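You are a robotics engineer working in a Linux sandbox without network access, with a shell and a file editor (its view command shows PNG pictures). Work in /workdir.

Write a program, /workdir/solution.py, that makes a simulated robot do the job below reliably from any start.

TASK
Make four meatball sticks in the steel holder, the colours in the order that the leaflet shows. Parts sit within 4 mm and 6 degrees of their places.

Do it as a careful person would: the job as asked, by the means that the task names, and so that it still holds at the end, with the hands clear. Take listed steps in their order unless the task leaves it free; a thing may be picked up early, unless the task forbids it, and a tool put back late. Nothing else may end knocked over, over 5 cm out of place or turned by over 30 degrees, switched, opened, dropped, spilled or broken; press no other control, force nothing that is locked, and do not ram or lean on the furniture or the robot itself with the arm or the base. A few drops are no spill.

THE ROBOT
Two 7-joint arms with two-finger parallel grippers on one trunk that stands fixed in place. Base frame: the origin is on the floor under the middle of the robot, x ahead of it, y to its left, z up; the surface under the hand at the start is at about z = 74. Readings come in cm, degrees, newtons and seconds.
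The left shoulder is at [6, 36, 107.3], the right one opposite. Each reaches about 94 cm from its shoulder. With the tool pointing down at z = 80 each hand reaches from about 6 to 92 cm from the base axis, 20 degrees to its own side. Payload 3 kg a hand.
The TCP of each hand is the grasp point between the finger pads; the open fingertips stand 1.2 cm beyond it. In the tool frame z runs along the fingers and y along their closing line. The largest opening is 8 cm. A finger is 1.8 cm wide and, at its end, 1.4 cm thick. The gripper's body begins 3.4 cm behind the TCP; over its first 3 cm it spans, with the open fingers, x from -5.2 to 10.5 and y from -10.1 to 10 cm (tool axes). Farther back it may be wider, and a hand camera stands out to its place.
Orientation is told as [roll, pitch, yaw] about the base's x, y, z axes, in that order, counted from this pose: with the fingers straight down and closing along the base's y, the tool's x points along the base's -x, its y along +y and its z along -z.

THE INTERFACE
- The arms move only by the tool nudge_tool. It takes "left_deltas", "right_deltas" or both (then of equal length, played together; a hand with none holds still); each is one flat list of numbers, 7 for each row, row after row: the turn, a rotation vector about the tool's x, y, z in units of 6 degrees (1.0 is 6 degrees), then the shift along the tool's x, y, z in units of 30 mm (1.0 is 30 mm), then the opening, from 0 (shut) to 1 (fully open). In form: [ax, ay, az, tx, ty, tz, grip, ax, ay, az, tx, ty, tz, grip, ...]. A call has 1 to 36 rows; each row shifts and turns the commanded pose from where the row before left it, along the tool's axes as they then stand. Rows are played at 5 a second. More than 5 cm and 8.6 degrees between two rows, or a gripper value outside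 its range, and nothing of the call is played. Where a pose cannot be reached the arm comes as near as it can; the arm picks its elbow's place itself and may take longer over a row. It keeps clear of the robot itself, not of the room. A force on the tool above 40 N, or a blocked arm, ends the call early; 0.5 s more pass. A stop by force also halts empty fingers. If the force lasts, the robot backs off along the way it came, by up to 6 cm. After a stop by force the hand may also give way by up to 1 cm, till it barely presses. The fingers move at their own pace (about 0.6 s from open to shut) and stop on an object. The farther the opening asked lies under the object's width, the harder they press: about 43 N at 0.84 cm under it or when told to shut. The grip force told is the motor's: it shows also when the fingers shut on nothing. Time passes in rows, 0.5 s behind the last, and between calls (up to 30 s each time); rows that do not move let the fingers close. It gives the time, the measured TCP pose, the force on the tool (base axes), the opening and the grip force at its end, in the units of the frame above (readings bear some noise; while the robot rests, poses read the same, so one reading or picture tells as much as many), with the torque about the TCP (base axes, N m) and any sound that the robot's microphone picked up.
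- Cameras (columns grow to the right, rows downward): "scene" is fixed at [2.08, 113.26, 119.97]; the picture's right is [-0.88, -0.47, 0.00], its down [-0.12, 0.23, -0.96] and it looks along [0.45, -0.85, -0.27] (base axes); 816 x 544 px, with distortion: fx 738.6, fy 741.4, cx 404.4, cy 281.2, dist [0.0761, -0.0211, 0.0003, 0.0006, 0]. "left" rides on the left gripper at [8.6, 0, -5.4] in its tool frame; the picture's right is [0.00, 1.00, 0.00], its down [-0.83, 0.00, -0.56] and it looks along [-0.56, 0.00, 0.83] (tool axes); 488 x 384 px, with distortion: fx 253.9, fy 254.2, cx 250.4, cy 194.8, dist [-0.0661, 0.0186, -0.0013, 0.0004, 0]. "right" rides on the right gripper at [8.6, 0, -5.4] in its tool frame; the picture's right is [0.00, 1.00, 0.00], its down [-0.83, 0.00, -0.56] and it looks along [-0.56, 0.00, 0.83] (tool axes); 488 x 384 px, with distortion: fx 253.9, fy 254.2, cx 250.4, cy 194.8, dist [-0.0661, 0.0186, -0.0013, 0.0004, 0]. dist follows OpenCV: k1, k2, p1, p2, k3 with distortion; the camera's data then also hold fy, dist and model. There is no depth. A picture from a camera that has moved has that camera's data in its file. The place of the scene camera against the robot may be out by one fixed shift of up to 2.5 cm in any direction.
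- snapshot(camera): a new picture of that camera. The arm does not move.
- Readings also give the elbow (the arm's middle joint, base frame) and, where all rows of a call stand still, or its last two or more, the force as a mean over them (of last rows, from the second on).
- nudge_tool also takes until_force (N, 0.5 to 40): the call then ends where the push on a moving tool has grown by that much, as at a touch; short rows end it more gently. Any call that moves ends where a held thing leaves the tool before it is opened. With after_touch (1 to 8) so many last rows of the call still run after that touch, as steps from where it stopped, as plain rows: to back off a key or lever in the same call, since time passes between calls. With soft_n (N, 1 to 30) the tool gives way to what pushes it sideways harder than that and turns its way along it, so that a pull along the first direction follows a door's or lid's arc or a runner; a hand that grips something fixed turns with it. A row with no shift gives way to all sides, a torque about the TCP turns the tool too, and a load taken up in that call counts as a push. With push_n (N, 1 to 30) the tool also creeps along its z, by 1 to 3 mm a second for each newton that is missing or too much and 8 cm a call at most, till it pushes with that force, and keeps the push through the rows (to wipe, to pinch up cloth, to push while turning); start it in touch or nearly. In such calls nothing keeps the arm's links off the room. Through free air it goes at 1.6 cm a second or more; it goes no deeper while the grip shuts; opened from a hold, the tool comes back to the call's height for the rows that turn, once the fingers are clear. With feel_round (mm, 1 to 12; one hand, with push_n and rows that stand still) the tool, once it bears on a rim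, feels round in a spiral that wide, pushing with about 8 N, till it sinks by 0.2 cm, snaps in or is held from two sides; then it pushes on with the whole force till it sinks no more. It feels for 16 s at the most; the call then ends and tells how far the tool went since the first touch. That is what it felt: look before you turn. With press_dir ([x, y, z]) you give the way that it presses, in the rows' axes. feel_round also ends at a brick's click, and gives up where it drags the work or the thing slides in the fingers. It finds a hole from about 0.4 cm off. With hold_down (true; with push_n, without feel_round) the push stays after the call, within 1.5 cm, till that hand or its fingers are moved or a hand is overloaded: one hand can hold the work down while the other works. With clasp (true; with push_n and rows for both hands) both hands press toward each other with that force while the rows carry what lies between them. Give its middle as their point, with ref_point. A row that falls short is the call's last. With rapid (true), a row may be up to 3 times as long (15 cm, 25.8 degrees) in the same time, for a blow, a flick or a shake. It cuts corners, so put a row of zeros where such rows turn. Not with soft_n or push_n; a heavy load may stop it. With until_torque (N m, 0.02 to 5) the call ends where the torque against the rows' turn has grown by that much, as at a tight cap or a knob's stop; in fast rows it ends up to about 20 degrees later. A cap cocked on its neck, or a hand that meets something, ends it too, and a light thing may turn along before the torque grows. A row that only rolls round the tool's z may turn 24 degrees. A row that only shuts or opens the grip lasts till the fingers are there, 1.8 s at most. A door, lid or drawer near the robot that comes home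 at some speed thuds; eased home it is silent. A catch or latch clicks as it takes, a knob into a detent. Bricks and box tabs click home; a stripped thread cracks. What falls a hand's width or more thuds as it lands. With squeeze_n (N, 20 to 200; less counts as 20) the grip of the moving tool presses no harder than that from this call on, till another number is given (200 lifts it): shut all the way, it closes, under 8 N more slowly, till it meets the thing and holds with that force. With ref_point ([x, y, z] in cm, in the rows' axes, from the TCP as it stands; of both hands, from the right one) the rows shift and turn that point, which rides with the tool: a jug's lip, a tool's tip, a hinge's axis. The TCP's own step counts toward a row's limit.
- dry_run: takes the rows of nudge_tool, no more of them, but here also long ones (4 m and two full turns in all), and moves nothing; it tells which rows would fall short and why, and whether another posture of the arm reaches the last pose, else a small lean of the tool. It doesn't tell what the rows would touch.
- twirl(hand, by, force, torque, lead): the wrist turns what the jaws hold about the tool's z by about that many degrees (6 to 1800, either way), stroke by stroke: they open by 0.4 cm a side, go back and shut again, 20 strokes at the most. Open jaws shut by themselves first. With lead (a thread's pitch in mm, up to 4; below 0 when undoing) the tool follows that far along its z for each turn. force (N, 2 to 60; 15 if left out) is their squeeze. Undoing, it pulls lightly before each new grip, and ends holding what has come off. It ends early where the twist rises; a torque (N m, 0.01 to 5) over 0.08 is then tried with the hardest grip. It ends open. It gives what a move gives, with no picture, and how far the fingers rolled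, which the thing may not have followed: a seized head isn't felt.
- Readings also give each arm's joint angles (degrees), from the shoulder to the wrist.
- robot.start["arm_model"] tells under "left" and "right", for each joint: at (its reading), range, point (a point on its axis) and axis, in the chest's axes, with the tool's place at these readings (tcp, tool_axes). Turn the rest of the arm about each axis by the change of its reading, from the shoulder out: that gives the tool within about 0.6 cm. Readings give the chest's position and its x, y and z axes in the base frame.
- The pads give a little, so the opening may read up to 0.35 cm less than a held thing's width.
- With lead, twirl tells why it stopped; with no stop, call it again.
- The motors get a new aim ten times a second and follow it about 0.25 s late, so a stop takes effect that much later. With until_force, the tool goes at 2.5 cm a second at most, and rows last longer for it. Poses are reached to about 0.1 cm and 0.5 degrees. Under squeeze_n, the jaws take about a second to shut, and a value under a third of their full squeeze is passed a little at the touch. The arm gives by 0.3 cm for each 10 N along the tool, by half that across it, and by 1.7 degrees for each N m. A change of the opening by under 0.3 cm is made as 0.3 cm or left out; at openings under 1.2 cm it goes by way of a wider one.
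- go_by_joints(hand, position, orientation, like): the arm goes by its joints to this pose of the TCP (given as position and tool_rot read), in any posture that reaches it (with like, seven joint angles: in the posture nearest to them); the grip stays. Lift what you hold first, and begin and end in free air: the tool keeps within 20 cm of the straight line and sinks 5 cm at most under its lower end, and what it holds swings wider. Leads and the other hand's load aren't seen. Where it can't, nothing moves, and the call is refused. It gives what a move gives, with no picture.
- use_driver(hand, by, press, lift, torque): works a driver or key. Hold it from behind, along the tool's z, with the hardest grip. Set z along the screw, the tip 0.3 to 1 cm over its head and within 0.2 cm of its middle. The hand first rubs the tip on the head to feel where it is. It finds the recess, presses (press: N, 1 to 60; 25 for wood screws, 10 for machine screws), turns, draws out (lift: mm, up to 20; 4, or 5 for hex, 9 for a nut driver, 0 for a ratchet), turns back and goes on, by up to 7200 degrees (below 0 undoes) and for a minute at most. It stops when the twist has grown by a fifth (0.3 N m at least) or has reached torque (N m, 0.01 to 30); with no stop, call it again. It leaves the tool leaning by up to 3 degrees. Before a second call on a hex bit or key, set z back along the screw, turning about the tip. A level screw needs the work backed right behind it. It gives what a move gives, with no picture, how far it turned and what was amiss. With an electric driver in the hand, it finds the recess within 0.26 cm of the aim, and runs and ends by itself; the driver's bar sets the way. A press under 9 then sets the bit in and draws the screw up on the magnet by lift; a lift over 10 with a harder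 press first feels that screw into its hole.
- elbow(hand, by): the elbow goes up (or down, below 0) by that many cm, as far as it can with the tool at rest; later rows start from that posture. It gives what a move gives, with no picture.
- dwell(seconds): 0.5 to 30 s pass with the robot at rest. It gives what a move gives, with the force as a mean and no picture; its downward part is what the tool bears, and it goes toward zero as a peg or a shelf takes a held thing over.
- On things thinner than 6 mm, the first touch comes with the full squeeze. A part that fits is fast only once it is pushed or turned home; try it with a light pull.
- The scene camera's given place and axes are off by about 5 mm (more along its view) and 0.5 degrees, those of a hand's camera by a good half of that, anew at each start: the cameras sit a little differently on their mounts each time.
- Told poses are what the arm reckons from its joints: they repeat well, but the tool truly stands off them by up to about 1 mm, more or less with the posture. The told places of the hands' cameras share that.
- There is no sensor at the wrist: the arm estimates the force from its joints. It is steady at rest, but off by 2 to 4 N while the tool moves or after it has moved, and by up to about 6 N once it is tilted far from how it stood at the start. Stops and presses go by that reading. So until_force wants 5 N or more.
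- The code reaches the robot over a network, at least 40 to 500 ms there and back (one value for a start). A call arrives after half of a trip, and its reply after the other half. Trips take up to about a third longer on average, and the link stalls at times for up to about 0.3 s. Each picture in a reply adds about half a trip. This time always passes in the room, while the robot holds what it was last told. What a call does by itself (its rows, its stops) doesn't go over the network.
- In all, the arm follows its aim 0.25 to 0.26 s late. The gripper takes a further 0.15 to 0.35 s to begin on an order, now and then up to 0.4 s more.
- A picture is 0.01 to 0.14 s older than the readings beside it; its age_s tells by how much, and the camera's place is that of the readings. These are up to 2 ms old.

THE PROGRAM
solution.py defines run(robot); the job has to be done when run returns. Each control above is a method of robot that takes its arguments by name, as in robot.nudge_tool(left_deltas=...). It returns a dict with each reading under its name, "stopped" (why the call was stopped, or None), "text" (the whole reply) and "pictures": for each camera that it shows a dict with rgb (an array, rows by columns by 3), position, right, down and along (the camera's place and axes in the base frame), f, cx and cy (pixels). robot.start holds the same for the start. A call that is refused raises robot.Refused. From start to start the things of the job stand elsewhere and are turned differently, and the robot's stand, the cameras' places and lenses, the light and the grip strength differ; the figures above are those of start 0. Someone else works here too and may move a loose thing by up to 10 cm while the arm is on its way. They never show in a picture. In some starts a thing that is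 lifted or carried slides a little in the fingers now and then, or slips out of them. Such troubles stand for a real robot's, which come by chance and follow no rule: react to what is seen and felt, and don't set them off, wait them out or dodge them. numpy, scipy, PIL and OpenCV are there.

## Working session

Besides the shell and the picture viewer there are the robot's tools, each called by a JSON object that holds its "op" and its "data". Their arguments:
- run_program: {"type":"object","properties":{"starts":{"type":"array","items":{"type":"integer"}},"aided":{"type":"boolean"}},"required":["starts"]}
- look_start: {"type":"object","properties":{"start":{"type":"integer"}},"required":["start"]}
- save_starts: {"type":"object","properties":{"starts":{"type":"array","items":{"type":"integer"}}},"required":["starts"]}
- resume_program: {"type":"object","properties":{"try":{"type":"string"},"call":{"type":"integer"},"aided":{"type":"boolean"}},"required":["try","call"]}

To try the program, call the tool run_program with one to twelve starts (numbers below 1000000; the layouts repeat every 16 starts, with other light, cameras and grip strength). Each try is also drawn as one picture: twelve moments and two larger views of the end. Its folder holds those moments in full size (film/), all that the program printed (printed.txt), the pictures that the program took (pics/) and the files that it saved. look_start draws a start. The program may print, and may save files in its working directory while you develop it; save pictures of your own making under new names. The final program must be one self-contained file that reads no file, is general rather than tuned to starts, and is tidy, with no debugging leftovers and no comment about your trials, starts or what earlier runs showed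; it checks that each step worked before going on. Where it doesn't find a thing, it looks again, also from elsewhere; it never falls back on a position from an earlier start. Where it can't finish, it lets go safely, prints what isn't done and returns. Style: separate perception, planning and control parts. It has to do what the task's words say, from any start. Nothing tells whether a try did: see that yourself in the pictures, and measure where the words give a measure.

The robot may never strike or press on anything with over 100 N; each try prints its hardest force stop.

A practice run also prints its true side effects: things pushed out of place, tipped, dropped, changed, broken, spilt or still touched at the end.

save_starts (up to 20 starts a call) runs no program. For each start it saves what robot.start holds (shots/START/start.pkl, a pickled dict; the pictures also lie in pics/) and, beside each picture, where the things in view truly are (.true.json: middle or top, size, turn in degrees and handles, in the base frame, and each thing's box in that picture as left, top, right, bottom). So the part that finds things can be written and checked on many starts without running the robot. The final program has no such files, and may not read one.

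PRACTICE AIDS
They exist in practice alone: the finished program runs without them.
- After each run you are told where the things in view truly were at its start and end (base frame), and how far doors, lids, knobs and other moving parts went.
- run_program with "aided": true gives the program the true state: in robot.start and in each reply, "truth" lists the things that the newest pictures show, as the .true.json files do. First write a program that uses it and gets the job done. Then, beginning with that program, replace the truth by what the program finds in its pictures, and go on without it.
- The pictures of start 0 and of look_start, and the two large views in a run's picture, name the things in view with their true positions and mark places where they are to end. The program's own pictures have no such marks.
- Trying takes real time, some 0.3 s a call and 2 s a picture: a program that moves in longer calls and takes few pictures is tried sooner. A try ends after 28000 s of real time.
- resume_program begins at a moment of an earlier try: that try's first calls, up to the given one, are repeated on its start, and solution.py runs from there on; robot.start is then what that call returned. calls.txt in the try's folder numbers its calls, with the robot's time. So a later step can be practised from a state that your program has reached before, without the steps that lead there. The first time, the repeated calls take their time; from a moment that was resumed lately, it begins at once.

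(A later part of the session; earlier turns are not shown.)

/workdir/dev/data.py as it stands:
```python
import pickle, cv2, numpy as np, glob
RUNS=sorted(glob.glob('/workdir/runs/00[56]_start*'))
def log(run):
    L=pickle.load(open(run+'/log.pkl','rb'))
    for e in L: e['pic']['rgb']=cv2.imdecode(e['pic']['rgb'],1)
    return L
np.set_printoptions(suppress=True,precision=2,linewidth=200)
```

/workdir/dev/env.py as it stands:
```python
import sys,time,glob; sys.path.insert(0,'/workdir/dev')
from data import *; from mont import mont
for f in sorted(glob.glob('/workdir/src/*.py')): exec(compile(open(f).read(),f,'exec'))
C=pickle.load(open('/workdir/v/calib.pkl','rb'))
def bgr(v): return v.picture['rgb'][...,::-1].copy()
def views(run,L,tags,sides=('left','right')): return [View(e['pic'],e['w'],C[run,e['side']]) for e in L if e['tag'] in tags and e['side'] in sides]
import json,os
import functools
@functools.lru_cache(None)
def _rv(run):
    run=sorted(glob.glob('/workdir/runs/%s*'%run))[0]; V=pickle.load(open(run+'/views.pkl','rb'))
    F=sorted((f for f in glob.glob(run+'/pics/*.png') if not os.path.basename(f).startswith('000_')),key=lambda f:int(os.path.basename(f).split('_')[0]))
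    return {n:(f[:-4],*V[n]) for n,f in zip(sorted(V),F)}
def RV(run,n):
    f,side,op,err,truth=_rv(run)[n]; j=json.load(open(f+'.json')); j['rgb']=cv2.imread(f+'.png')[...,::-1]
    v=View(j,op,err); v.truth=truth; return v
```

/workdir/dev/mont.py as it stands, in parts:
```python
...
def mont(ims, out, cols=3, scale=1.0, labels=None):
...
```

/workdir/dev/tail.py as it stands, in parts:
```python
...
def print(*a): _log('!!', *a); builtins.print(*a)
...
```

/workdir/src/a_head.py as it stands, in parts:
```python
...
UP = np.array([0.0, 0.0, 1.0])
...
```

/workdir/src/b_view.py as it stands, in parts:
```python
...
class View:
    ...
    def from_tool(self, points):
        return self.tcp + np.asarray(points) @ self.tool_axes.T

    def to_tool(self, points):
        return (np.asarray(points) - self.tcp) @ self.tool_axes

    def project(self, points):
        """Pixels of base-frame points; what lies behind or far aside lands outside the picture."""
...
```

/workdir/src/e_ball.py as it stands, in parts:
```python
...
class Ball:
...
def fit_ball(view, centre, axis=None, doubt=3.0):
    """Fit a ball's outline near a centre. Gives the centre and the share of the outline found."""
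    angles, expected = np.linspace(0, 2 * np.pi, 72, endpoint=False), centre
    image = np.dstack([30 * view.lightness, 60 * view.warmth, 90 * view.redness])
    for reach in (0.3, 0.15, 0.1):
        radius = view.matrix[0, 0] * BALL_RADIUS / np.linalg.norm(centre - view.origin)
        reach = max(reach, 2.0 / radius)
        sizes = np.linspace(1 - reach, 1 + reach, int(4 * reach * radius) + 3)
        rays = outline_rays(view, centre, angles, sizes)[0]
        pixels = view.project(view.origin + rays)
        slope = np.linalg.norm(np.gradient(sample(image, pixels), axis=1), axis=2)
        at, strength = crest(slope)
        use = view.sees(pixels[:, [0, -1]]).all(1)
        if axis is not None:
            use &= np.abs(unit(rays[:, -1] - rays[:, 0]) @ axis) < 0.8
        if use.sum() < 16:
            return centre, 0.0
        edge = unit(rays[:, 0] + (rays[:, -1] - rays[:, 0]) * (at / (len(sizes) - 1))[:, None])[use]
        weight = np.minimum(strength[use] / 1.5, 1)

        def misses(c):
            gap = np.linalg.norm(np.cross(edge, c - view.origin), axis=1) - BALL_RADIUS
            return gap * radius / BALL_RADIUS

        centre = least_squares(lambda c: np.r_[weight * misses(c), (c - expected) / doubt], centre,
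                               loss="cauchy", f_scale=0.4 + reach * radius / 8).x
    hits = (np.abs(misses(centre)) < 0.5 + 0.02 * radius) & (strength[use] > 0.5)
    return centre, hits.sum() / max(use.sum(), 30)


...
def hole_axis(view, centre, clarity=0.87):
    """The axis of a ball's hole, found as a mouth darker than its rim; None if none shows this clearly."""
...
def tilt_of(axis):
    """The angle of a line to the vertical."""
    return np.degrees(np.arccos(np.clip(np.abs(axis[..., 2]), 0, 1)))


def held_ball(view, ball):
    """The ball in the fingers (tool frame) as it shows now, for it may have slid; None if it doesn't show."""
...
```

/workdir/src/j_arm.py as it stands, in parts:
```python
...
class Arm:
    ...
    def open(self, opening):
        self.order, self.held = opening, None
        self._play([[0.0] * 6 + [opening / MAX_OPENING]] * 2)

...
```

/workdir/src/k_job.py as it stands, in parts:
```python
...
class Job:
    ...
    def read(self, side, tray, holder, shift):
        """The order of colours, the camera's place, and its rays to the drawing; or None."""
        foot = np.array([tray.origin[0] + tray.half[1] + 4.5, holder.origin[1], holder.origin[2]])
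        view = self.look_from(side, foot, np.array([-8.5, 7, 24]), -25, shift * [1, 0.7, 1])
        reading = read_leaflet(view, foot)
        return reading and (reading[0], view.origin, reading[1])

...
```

{"op": "run_program", "data": {"starts": [0,1,2,3], "aided": true}}

```text
start 0: the program ran to its end; ended at 518 s after 457 calls; force stops 0; side effects: none; picture: runs/009_start0/film.png
truly, at the start (base frame, cm): bamboo stick middle [76.9, 9.3, 81.9], turned -90.0 degrees; bamboo stick middle [76.9, 3.3, 81.9], turned -90.0 degrees; bamboo stick middle [76.5, -2.7, 81.9], turned -90.0 degrees; bamboo stick middle [76.4, -9.2, 81.9], turned -90.0 degrees; pierced black meatball middle [61.7, -27.5, 76.1], turned -90.0 degrees; pierced fish ball middle [74.0, -23.7, 76.1], turned -54.0 degrees; pierced prawn ball middle [67.2, 17.7, 76.1], turned -48.0 degrees; pierced black meatball middle [52.6, 26.3, 75.2], turned -97.0 degrees; pierced fish ball middle [85.3, 32.1, 75.2], turned -165.0 degrees; pierced prawn ball middle [67.2, 27.8, 76.1], turned 69.0 degrees; pierced black meatball middle [58.9, -21.2, 76.1], turned 116.0 degrees; pierced prawn ball middle [85.2, -32.2, 75.2], turned 106.0 degrees; pierced prawn ball middle [46.5, 12.0, 75.2], turned 32.0 degrees; pierced black meatball middle [79.2, -22.3, 76.1], turned 108.0 degrees; pierced fish ball middle [71.9, 37.0, 75.2], turned -72.0 degrees; pierced fish ball middle [64.2, -35.8, 75.2], turned 38.0 degrees
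truly, at the end (base frame, cm): bamboo stick middle [65.6, 9.7, 83.3], turned -87.0 degrees; bamboo stick middle [65.7, 3.3, 83.3], turned -84.0 degrees; bamboo stick middle [65.7, -3.2, 83.3], turned -93.0 degrees; bamboo stick middle [65.6, -9.7, 83.3], turned -68.0 degrees; pierced black meatball middle [65.6, -9.7, 80.5], turned -90.0 degrees; pierced fish ball middle [65.7, 3.4, 80.5], turned -54.0 degrees; pierced prawn ball middle [65.7, 3.3, 83.0], turned 57.0 degrees; pierced black meatball middle [65.6, 9.8, 80.5], turned -98.0 degrees; pierced fish ball middle [65.7, -3.3, 85.4], turned -163.0 degrees; pierced prawn ball middle [65.6, 9.7, 85.4], turned 129.0 degrees; pierced black meatball middle [65.6, 3.4, 85.4], turned 112.0 degrees; pierced prawn ball middle [65.5, -9.6, 83.0], turned 113.0 degrees; pierced prawn ball middle [65.6, -3.3, 80.5], turned 31.0 degrees; pierced black meatball middle [65.7, -3.2, 83.0], turned 113.0 degrees; pierced fish ball middle [65.7, 9.8, 83.0], turned 3.0 degrees; pierced fish ball middle [65.6, -9.6, 85.4], turned 128.0 degrees
a prawn ball did not go onto its stick
a fish ball did not go onto its stick

start 1: the program ran to its end; ended at 591 s after 495 calls; force stops 0; side effects: none; picture: runs/009_start1/film.png
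truly, at the start (base frame, cm): bamboo stick middle [72.0, 9.3, 81.9], turned -90.0 degrees; bamboo stick middle [72.0, 3.3, 81.9], turned -90.0 degrees; bamboo stick middle [71.5, -2.7, 81.9], turned -90.0 degrees; bamboo stick middle [71.5, -9.3, 81.9], turned -90.0 degrees; pierced black meatball middle [55.9, -22.4, 76.1], turned -119.0 degrees; pierced fish ball middle [59.7, -36.9, 75.2], turned 117.0 degrees; pierced prawn ball middle [48.5, 11.6, 75.3], turned 116.0 degrees; pierced black meatball middle [47.6, 27.6, 75.2], turned -101.0 degrees; pierced fish ball middle [67.7, 36.1, 75.3], turned 173.0 degrees; pierced prawn ball middle [62.7, 29.4, 76.1], turned 37.0 degrees; pierced black meatball middle [49.7, -28.0, 75.2], turned -7.0 degrees; pierced prawn ball middle [80.5, -27.4, 75.2], turned 138.0 degrees; pierced prawn ball middle [43.8, 10.7, 75.2], turned 10.0 degrees; pierced black meatball middle [67.4, -10.5, 76.1], turned -104.0 degrees; pierced fish ball middle [74.3, 38.4, 75.2], turned 95.0 degrees; pierced fish ball middle [69.5, -22.4, 76.1], turned -22.0 degrees
truly, at the end (base frame, cm): bamboo stick middle [60.5, 9.8, 83.3], turned -66.0 degrees; bamboo stick middle [60.6, 3.2, 83.3], turned -87.0 degrees; bamboo stick middle [60.6, -3.1, 83.3], turned -89.0 degrees; bamboo stick middle [60.6, -9.7, 83.3], turned -90.0 degrees; pierced black meatball middle [60.6, -3.1, 83.0], turned -134.0 degrees; pierced fish ball middle [60.5, -9.7, 85.4], turned -168.0 degrees; pierced prawn ball middle [60.6, 3.2, 83.0], turned -156.0 degrees; pierced black meatball middle [60.6, 9.7, 80.5], turned -103.0 degrees; pierced fish ball middle [60.6, 3.2, 80.5], turned 101.0 degrees; pierced prawn ball middle [60.5, 9.8, 85.4], turned 127.0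 degrees; pierced black meatball middle [60.6, -9.6, 80.5], turned -7.0 degrees; pierced prawn ball middle [60.5, -9.6, 83.0], turned 139.0 degrees; pierced prawn ball middle [60.6, -3.2, 80.5], turned 12.0 degrees; pierced black meatball middle [60.6, 3.3, 85.4], turned 74.0 degrees; pierced fish ball middle [60.6, 9.7, 83.0], turned -157.0 degrees; pierced fish ball middle [60.6, -3.1, 85.4], turned -21.0 degrees
a part slipped out of the left hand
a fish ball is not on its stick
a black meatball did not go onto its stick

start 2: the program ran to its end; ended at 628 s after 493 calls; force stops 0; side effects: none; picture: runs/009_start2/film.png
truly, at the start (base frame, cm): bamboo stick middle [81.9, 14.3, 81.9], turned -90.0 degrees; bamboo stick middle [81.9, 8.3, 81.9], turned -90.0 degrees; bamboo stick middle [81.5, 2.3, 81.9], turned -90.0 degrees; bamboo stick middle [81.4, -4.3, 81.9], turned -90.0 degrees; pierced black meatball middle [66.7, -22.5, 76.1], turned -90.0 degrees; pierced fish ball middle [90.5, -26.6, 75.2], turned 5.0 degrees; pierced prawn ball middle [51.5, 16.4, 75.2], turned -124.0 degrees; pierced black meatball middle [67.8, 41.9, 75.2], turned -177.0 degrees; pierced fish ball middle [80.1, 29.6, 76.1], turned -31.0 degrees; pierced prawn ball middle [74.2, 32.5, 76.1], turned -90.0 degrees; pierced black meatball middle [67.5, -17.8, 76.1], turned 66.0 degrees; pierced prawn ball middle [82.6, -23.8, 76.1], turned 128.0 degrees; pierced prawn ball middle [67.9, 22.7, 76.1], turned -147.0 degrees; pierced black meatball middle [77.3, -19.4, 76.1], turned 77.0 degrees; pierced fish ball middle [83.6, 36.3, 76.1], turned -175.0 degrees; pierced fish ball middle [77.7, -31.7, 75.2], turned 100.0 degrees
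truly, at the end (base frame, cm): bamboo stick middle [70.7, 14.7, 83.3], turned -67.0 degrees; bamboo stick middle [70.7, 8.3, 83.3], turned -88.0 degrees; bamboo stick middle [70.7, 1.6, 83.3], turned -91.0 degrees; bamboo stick middle [70.6, -4.8, 83.3], turned -90.0 degrees; pierced black meatball middle [70.6, -4.8, 80.5], turned -135.0 degrees; pierced fish ball middle [70.8, 1.6, 85.4], turned -145.0 degrees; pierced prawn ball middle [70.6, 1.7, 80.5], turned -93.0 degrees; pierced black meatball middle [70.7, 14.8, 80.5], turned 110.0 degrees; pierced fish ball middle [70.7, 8.2, 80.5], turned -30.0 degrees; pierced prawn ball middle [70.7, 14.7, 85.4], turned -136.0 degrees; pierced black meatball middle [70.7, 8.3, 85.4], turned 52.0 degrees; pierced prawn ball middle [70.7, -4.8, 83.0], turned 80.0 degrees; pierced prawn ball middle [70.7, 8.2, 83.0], turned -86.0 degrees; pierced black meatball middle [70.7, 1.6, 83.0], turned 106.0 degrees; pierced fish ball middle [70.8, 14.7, 83.0], turned -173.0 degrees; pierced fish ball middle [70.7, -4.8, 85.4], turned 174.0 degrees
a fish ball did not go onto its stick
a prawn ball did not go onto its stick
a black meatball did not go onto its stick

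start 3: the program ran to its end; ended at 354 s after 323 calls; force stops 0; side effects: none; picture: runs/009_start3/film.png
truly, at the start (base frame, cm): bamboo stick middle [71.9, 14.3, 81.9], turned -90.0 degrees; bamboo stick middle [71.9, 8.3, 81.9], turned -90.0 degrees; bamboo stick middle [71.5, 2.3, 81.9], turned -90.0 degrees; bamboo stick middle [71.4, -4.2, 81.9], turned -90.0 degrees; pierced black meatball middle [54.4, -21.4, 76.1], turned 83.0 degrees; pierced fish ball middle [62.2, -20.0, 76.1], turned -156.0 degrees; pierced prawn ball middle [39.5, 14.9, 75.2], turned -68.0 degrees; pierced black meatball middle [45.4, 31.6, 75.2], turned -50.0 degrees; pierced fish ball middle [80.7, 38.6, 75.2], turned 155.0 degrees; pierced prawn ball middle [61.6, 33.0, 76.1], turned -130.0 degrees; pierced black meatball middle [54.0, -15.5, 76.1], turned -15.0 degrees; pierced prawn ball middle [66.5, -31.0, 75.2], turned -32.0 degrees; pierced prawn ball middle [48.2, 16.1, 75.2], turned 162.0 degrees; pierced black meatball middle [82.0, -27.9, 75.2], turned 158.0 degrees; pierced fish ball middle [69.0, 42.0, 75.2], turned -149.0 degrees; pierced fish ball middle [71.1, -10.3, 76.1], turned 12.0 degrees
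truly, at the end (base frame, cm): bamboo stick middle [60.7, 14.9, 83.3], turned -96.0 degrees; bamboo stick middle [60.6, 8.3, 83.3], turned -89.0 degrees; bamboo stick middle [60.6, 1.8, 83.3], turned -89.0 degrees; bamboo stick middle [51.4, -30.2, 74.9], turned -25.0 degrees; pierced black meatball middle [60.6, 1.7, 83.0], turned 98.0 degrees; pierced fish ball middle [62.2, -20.0, 76.1], turned -156.0 degrees; pierced prawn ball middle [60.6, 1.7, 80.5], turned -68.0 degrees; pierced black meatball middle [60.7, 14.9, 80.5], turned -51.0 degrees; pierced fish ball middle [60.6, 8.2, 80.5], turned 155.0 degrees; pierced prawn ball middle [60.6, 14.9, 85.4], turned -69.0 degrees; pierced black meatball middle [60.5, 8.3, 85.4], turned -15.0 degrees; pierced prawn ball middle [66.5, -31.0, 75.2], turned -32.0 degrees; pierced prawn ball middle [60.6, 8.2, 83.0], turned 155.0 degrees; pierced black meatball middle [82.0, -27.9, 75.2], turned 158.0 degrees; pierced fish ball middle [60.6, 14.9, 83.0], turned -73.0 degrees; pierced fish ball middle [60.7, 1.7, 85.4], turned 73.0 degrees
a part slipped out of the left hand
no stick is known that a hand can take
no stick is known that a hand can take
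no stick is known that a hand can take
no stick is known that a hand can take
no stick is known that a hand can take
no stick is known that a hand can take
no stick is known that a hand can take
no stick is known that a hand can take
no stick is known that a hand can take
no stick is known that a hand can take
no stick is known that a hand can take
```

```bash
cd /workdir
grep -n -B32 '!! a prawn ball did not go' runs/009_start0/out.txt | cut -c1-210; tail -1 runs/009_start*/out.txt
```

```text
385-        #293 r 6 F [85.1, -32.17, 75.78] [-0.1, -9.9, -0.1] w 4.64 [0.4, 1.1, 0.4] 
386-        #294 r 1  [85.1, -32.17, 75.76] [-0.1, -9.9, -0.1] w 2.52 [0.5, 1.1, 0.2] 
387-      #295 r 3  [85.07, -32.24, 82.71] [-0.1, -9.8, -0.1] w 2.52 [0.9, 1.1, -0.4] 
388-  > thread_ball (3, [ 65.63  -9.73  90.33   0.   -10.     0.  ]) t=338
389-    > measure_stick  t=338
390-        #297 r 13  [64.92, -12.92, 95.39] [-0.2, -9.8, -0.1] w 2.52 [0.7, 1.3, -1.6] 
391-        look V298 [ 64.87 -12.95  95.44] [('stick', [65.5, -9.7, 83.3], 1), ('black', [65.6, -9.7, 80.5], 0), ('prawn', [65.0, -12.9, 94.9], 0)]
392-        #299 r 3  [64.76, -6.48, 95.26] [0.2, -10.2, 0.1] w 2.52 [1.0, 0.9, -1.0] 
393-        look V300 [64.71 -6.51 95.29] [('stick', [65.7, -3.3, 83.3], 0), ('stick', [65.5, -9.7, 83.3], 1), ('black', [65.6, -9.7, 80.5], 0), ('prawn', [64.9, -6.5, 94.7], 1), ('prawn', [65.6, -3.3, 80.5], 0
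394-    = measure_stick  -> (S[65.67 -9.7  76.33]>[65.33 -9.61 90.33], V300)
395-    = held_ball (V300, prawn@[-0.03 -0.    0.55][-0.17 -0.   -0.99]) -> None
396-    > measure_stick  t=343
397-        #302 r 1  [64.72, -6.4, 95.24] [0.2, -10.2, 0.1] w 2.52 [-0.6, 1.1, -1.6] 
398-        look V303 [64.68 -6.47 95.31] [('stick', [65.7, -3.3, 83.3], 0), ('stick', [65.5, -9.7, 83.3], 1), ('black', [65.6, -9.7, 80.5], 0), ('prawn', [64.8, -6.4, 94.7], 1), ('prawn', [65.6, -3.3, 80.5], 0
399-        #304 r 3  [64.76, -12.9, 95.31] [-0.1, -9.7, -0.2] w 2.52 [1.1, 1.1, -1.0] 
400-        look V305 [ 64.74 -13.01  95.35] [('stick', [65.5, -9.7, 83.3], 1), ('black', [65.6, -9.7, 80.5], 0), ('prawn', [64.9, -12.9, 94.8], 0)]
401-    = measure_stick  -> (S[65.76 -9.77 76.33]>[65.41 -9.67 90.33], V305)
402-    = held_ball (V305, prawn@[-0.03 -0.    0.55][-0.17 -0.   -0.99]) -> None
403-    > measure_stick  t=345
404-        #307 r 2  [65.72, -13.03, 95.25] [-0.1, -9.9, 14.8] w 2.52 [1.1, 1.5, 0.0] 
405-        look V308 [ 65.71 -13.12  95.28] [('stick', [65.5, -9.7, 83.3], 1), ('black', [65.6, -9.7, 80.5], 0), ('prawn', [65.8, -13.0, 94.7], 0)]
406-        #309 r 3  [63.93, -6.82, 95.25] [0.0, -9.9, 15.2] w 2.52 [0.3, 0.0, -0.1] 
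407-        look V310 [63.88 -6.88 95.32] [('stick', [65.7, -3.3, 83.3], 0), ('stick', [65.5, -9.7, 83.3], 1), ('black', [65.6, -9.7, 80.5], 0), ('prawn', [64.0, -6.8, 94.7], 0), ('prawn', [65.6, -3.3, 80.5], 0
408-    = measure_stick  -> (S[65.74 -9.74 76.33]>[65.44 -9.64 90.33], V310)
409-    = held_ball (V310, prawn@[-0.03 -0.    0.55][-0.17 -0.   -0.99]) -> None
410-    > measure_stick  t=348
411-        #312 r 4  [65.63, -6.37, 95.26] [0.2, -10.3, -14.7] w 2.52 [0.5, 0.8, 0.2] 
412-        look V313 [65.61 -6.45 95.29] [('stick', [65.7, -3.3, 83.3], 0), ('stick', [65.5, -9.7, 83.3], 1), ('black', [65.6, -9.7, 80.5], 0), ('prawn', [65.7, -6.4, 94.7], 1), ('prawn', [65.6, -3.3, 80.5], 0
413-        #314 r 3  [63.89, -12.5, 95.19] [0.0, -10.1, -15.1] w 2.52 [0.4, 1.6, -0.9] 
414-        look V315 [ 63.91 -12.6   95.25] [('stick', [65.5, -9.7, 83.3], 1), ('black', [65.6, -9.7, 80.5], 0), ('prawn', [64.0, -12.6, 94.7], 0)]
415-    = measure_stick  -> (S[65.71 -9.77 76.33]>[65.38 -9.68 90.33], V315)
416-    = held_ball (V315, prawn@[-0.03 -0.    0.55][-0.17 -0.   -0.99]) -> None
417:!! a prawn ball did not go onto its sticktail: option used in invalid context -- 1
```

```bash
cd /workdir; grep -n -B14 '!! a part slipped' runs/009_start3/out.txt runs/009_start1/out.txt -h | cut -c1-230; for s in 0 1 2; do grep -B22 'did not go' runs/009_start$s/out.txt | grep -c 'measure_stick  -> (None'; done
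```

```text
127-> seat_stick (3) t=114
128-  = plan_stick  -> Plan(3 S[71.8  -4.12 74.77]>[71.28 -4.68 88.75] left pick [71.33 -4.62 87.25  0.    0.    0.  ] place [0. 0.])
129-  > measure_stick  t=114
130-      #118 l 4  [71.43, -1.53, 92.22] [0.0, 0.1, -0.2] w 2.54 [-0.4, 0.6, -1.3] 
131-      look V119 [71.43 -1.53 92.14] [('stick', [71.4, -4.2, 81.9], 3)]
132-      #120 l 3  [71.24, -7.76, 92.3] [-0.1, -0.1, -0.2] w 2.54 [-2.7, 1.8, 0.8] 
133-      look V121 [71.25 -7.79 92.26] [('stick', [71.4, -4.2, 81.9], 3), ('fish', [71.1, -10.3, 76.1], 0)]
134-  = measure_stick  -> (S[71.72 -4.   74.77]>[71.15 -4.56 88.75], V121)
135-    #122 l 2  [71.25, -4.57, 90.55] [-0.1, -0.1, 0.3] w 2.54 [-0.8, 0.3, -0.2] 
136-  > grasp ([71.21 -4.5  87.25  0.    0.    0.  ], 0.40) t=119
137-      #123 l 8 F [71.18, -4.48, 87.21] [-0.1, -0.1, -0.2] w 2.54 [-0.8, -0.7, 1.3] 
138-      #124 l 1  [71.18, -4.37, 87.16] [0.7, -0.2, -0.1] w 0.35 [0.0, 1.0, -0.1] 
139-    #125 l 3  [71.11, -4.47, 92.99] [0.1, 0.1, -0.2] w 0.0 [-1.5, -0.2, -0.5] stopped in row 3 (left hand): the held thing left the tool; the commanded pose is now the measured one
140-    #126 l 2  [71.11, -4.47, 92.98] [0.1, 0.1, -0.2] w 2.59 [-1.5, -0.1, -0.4] 
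141:!! a part slipped out of the left hand
--
298-  > examine (Plan(1 fish @[74.43 38.41 75.22] left pick [74.43 38.41 75.77  0.    0.    0.  ] place [0. 0.])) t=267
299-      #232 l 13  [74.51, 38.38, 82.9] [0.0, 0.0, -0.1] w 4.59 [-1.4, 0.8, -1.3] 
300-      look V233 [74.43 38.47 82.84] [('fish', [74.3, 38.4, 75.2], 0)]
301-    = hole_axis (V233, [74.36 38.35 75.22]) -> [0.01 0.01 1.  ]
302-  > take_ball  t=271
303-      #234 l 2  [74.32, 38.42, 78.37] [0.4, 0.2, 0.0] w 4.59 [-0.3, 0.9, -0.9] 
304-    > grasp ([74.36 38.35 75.77  0.    0.    0.  ], 2.80) t=273
305-        #235 l 6 F [74.38, 38.39, 75.78] [0.1, -0.2, 0.0] w 4.59 [-0.2, 0.9, -0.8] 
306-        #236 l 1  [74.4, 38.4, 75.78] [-0.2, 0.0, 0.0] w 2.63 [-0.5, 0.9, -0.7] 
307-      #237 l 3  [74.35, 38.31, 82.75] [-0.2, 0.0, -0.1] w 2.63 [-2.6, 1.3, 0.0] 
308-  > thread_ball (0, [60.6   9.79 90.32  0.    0.    0.  ]) t=278
309-    > measure_stick  t=278
310-        #239 l 14  [61.69, 18.42, 92.62] [0.0, -0.1, 0.2] w 0.0 [-2.0, 1.4, -0.5] stopped in row 12 (left hand): the held thing left the tool; the commanded pose is now the measured one heard: thud
311-        #240 l 2  [61.69, 18.41, 92.62] [0.0, -0.1, 0.2] w 2.6 [-2.1, 0.8, -0.5] 
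312:!! a part slipped out of the left hand
0
0
0
```

```bash
cd /workdir; grep -h "held_ball" runs/009_start*/out.txt | grep None | cut -c1-100 | awk '{print $3,$4}' | tr '\n' ' '; for s in 0 1 2; do echo; grep -h "held_ball" runs/009_start$s/out.txt | grep None | awk '{print $3}' | tr -d '(V,' | tr '\n' ' '; done; cat > dev/g2.py <<'E'
exec(open('/workdir/dev/env.py').read())
import re
ims=[];lab=[]
for s in (0,1,2):
  N=[int(n) for n in re.findall(r'held_ball \(V(\d+).*None',open(f'runs/009_start{s}/out.txt').read())]
  for n in N[::3]:
    v=RV(f'009_start{s}',n); c,sh=fit_ball(v,v.from_tool([0,0,.55]),UP); p=v.project(v.from_tool([0,0,.55])).round().astype(int)
    im=bgr(v)
    im=im[p[1]-55:p[1]+55,p[0]-55:p[0]+55]
    t=min(v.truth,key=lambda t:np.linalg.norm(t['centre']-c))
    print(s,n,v.to_tool(c),sh,v.to_tool(t['centre']),t['tilt'],t['name'])
    ims.append(im);lab.append(n)
mont(ims,'v/a.png',5,2.5,lab)
E
python dev/g2.py
```

```text
(V300, prawn@[-0.03 (V305, prawn@[-0.03 (V310, prawn@[-0.03 (V315, prawn@[-0.03 (V373, fish (V378, fish (V383, fish (V388, fish (V430, black@[-0.01 (V435, black@[-0.01 (V440, black@[-0.01 (V445, black@[-0.01 (V232, fish (V237, fish (V242, fish (V247, fish (V325, prawn@[0.04 (V330, prawn@[0.04 (V335, prawn@[0.04 (V340, prawn@[0.04 (V430, black@[ (V435, black@[ (V440, black@[ (V445, black@[ (V157, fish (V200, fish (V304, fish (V309, fish 
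300 305 310 315 373 378 383 388 
430 435 440 445 
232 237 242 247 325 330 335 340 430 435 440 445 0 300 [-0.    0.    0.55] 0.0 [-0.08  0.01  0.62] 1 pierced prawn ball
0 315 [ 0.   -0.    0.55] 0.0 [0.01 0.02 0.56] 0 pierced prawn ball
0 383 [ 0.   -0.    0.55] 0.0 [-0.07  0.05  0.57] 2 pierced fish ball
1 430 [0.   0.   0.55] 0.0 [ 0.19 -0.03  0.5 ] 3 pierced black meatball
1 445 [ 0.   -0.    0.55] 0.0 [ 0.16 -0.03  0.54] 3 pierced black meatball
2 232 [0.   0.   0.55] 0.0 [ 0.02 -0.02  0.57] 1 pierced fish ball
2 247 [ 0.   -0.    0.55] 0.0 [ 0.05 -0.03  0.6 ] 0 pierced fish ball
2 335 [-0.    0.    0.55] 0.0 [0.21 0.   0.52] 0 pierced prawn ball
2 435 [-0.   -0.    0.55] 0.0 [0.31 0.06 0.53] 1 pierced black meatball
```

View /workdir/v/a.png

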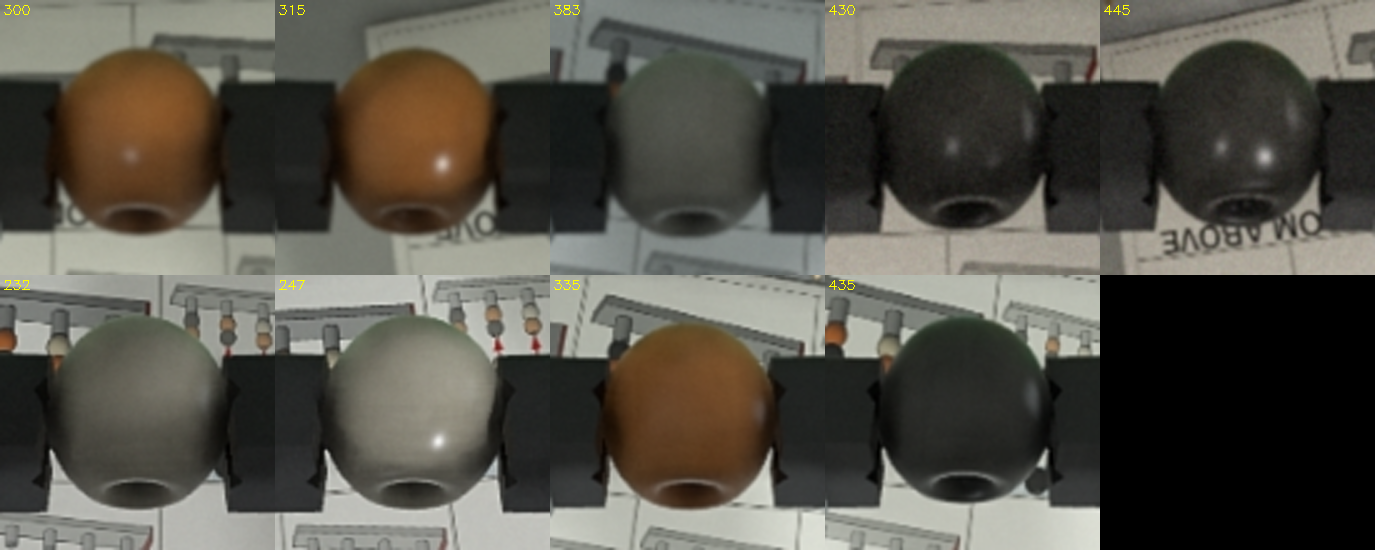

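```bash
cd /workdir; sed -i 's/@ axis) < 0.8$/@ axis) < 0.93/' src/e_ball.py; cat > dev/g2.py <<'E'
exec(open('/workdir/dev/env.py').read())
import re
for s in (0,1,2,3):
  N=[int(n) for n in re.findall(r'held_ball \(V(\d+)',open(f'runs/009_start{s}/out.txt').read())]
  E=[]
  for n in N:
    v=RV(f'009_start{s}',n); b=held_ball(v,Ball(np.array([0,0,.55]),'x',axis=UP@v.tool_axes)); c,sh=fit_ball(v,v.from_tool([0,0,.55]),UP)
    t=min(v.truth,key=lambda t:np.linalg.norm(t['centre']-c)); a=hole_axis(v,c,.82)
    if b is None: print(s,n,sh); continue
    E.append(np.r_[b.centre-v.to_tool(t['centre']),sh,-1 if a is None else tilt_of(a),t['tilt']%180])
  print(s,len(E)); print(np.percentile(E,[0,50,100],axis=0))
E
python dev/g2.py; grep -h "ball_shown_at" runs/009_start*/out.txt | awk '{print $NF}' | sort | uniq -c; grep -h " F \[" runs/009_start*/out.txt | grep -c stopped
```

```text
0 20
[[-0.13 -0.12 -0.09  0.7  -1.    0.  ]
 [-0.02 -0.04 -0.    0.97  2.22  1.  ]
 [ 0.25  0.03  0.09  1.    7.3   2.  ]]
1 16
[[ -0.15  -0.06  -0.11   0.8    2.38   0.  ]
 [  0.     0.02   0.02   0.97   5.12   1.  ]
 [  0.08   0.09   0.14   1.     9.85 179.  ]]
2 24
[[-0.37 -0.11 -0.04  0.58 -1.    0.  ]
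 [-0.2  -0.    0.06  0.94  3.29  0.  ]
 [ 0.2   0.08  0.14  1.    6.73  3.  ]]
3 13
[[-0.15 -0.08 -8.4   0.6  -1.    0.  ]
 [-0.06 -0.02  0.12  0.89  3.67  1.  ]
 [ 3.16  0.52  0.17  1.    5.67  1.  ]]
      3 False
     45 True
15
```

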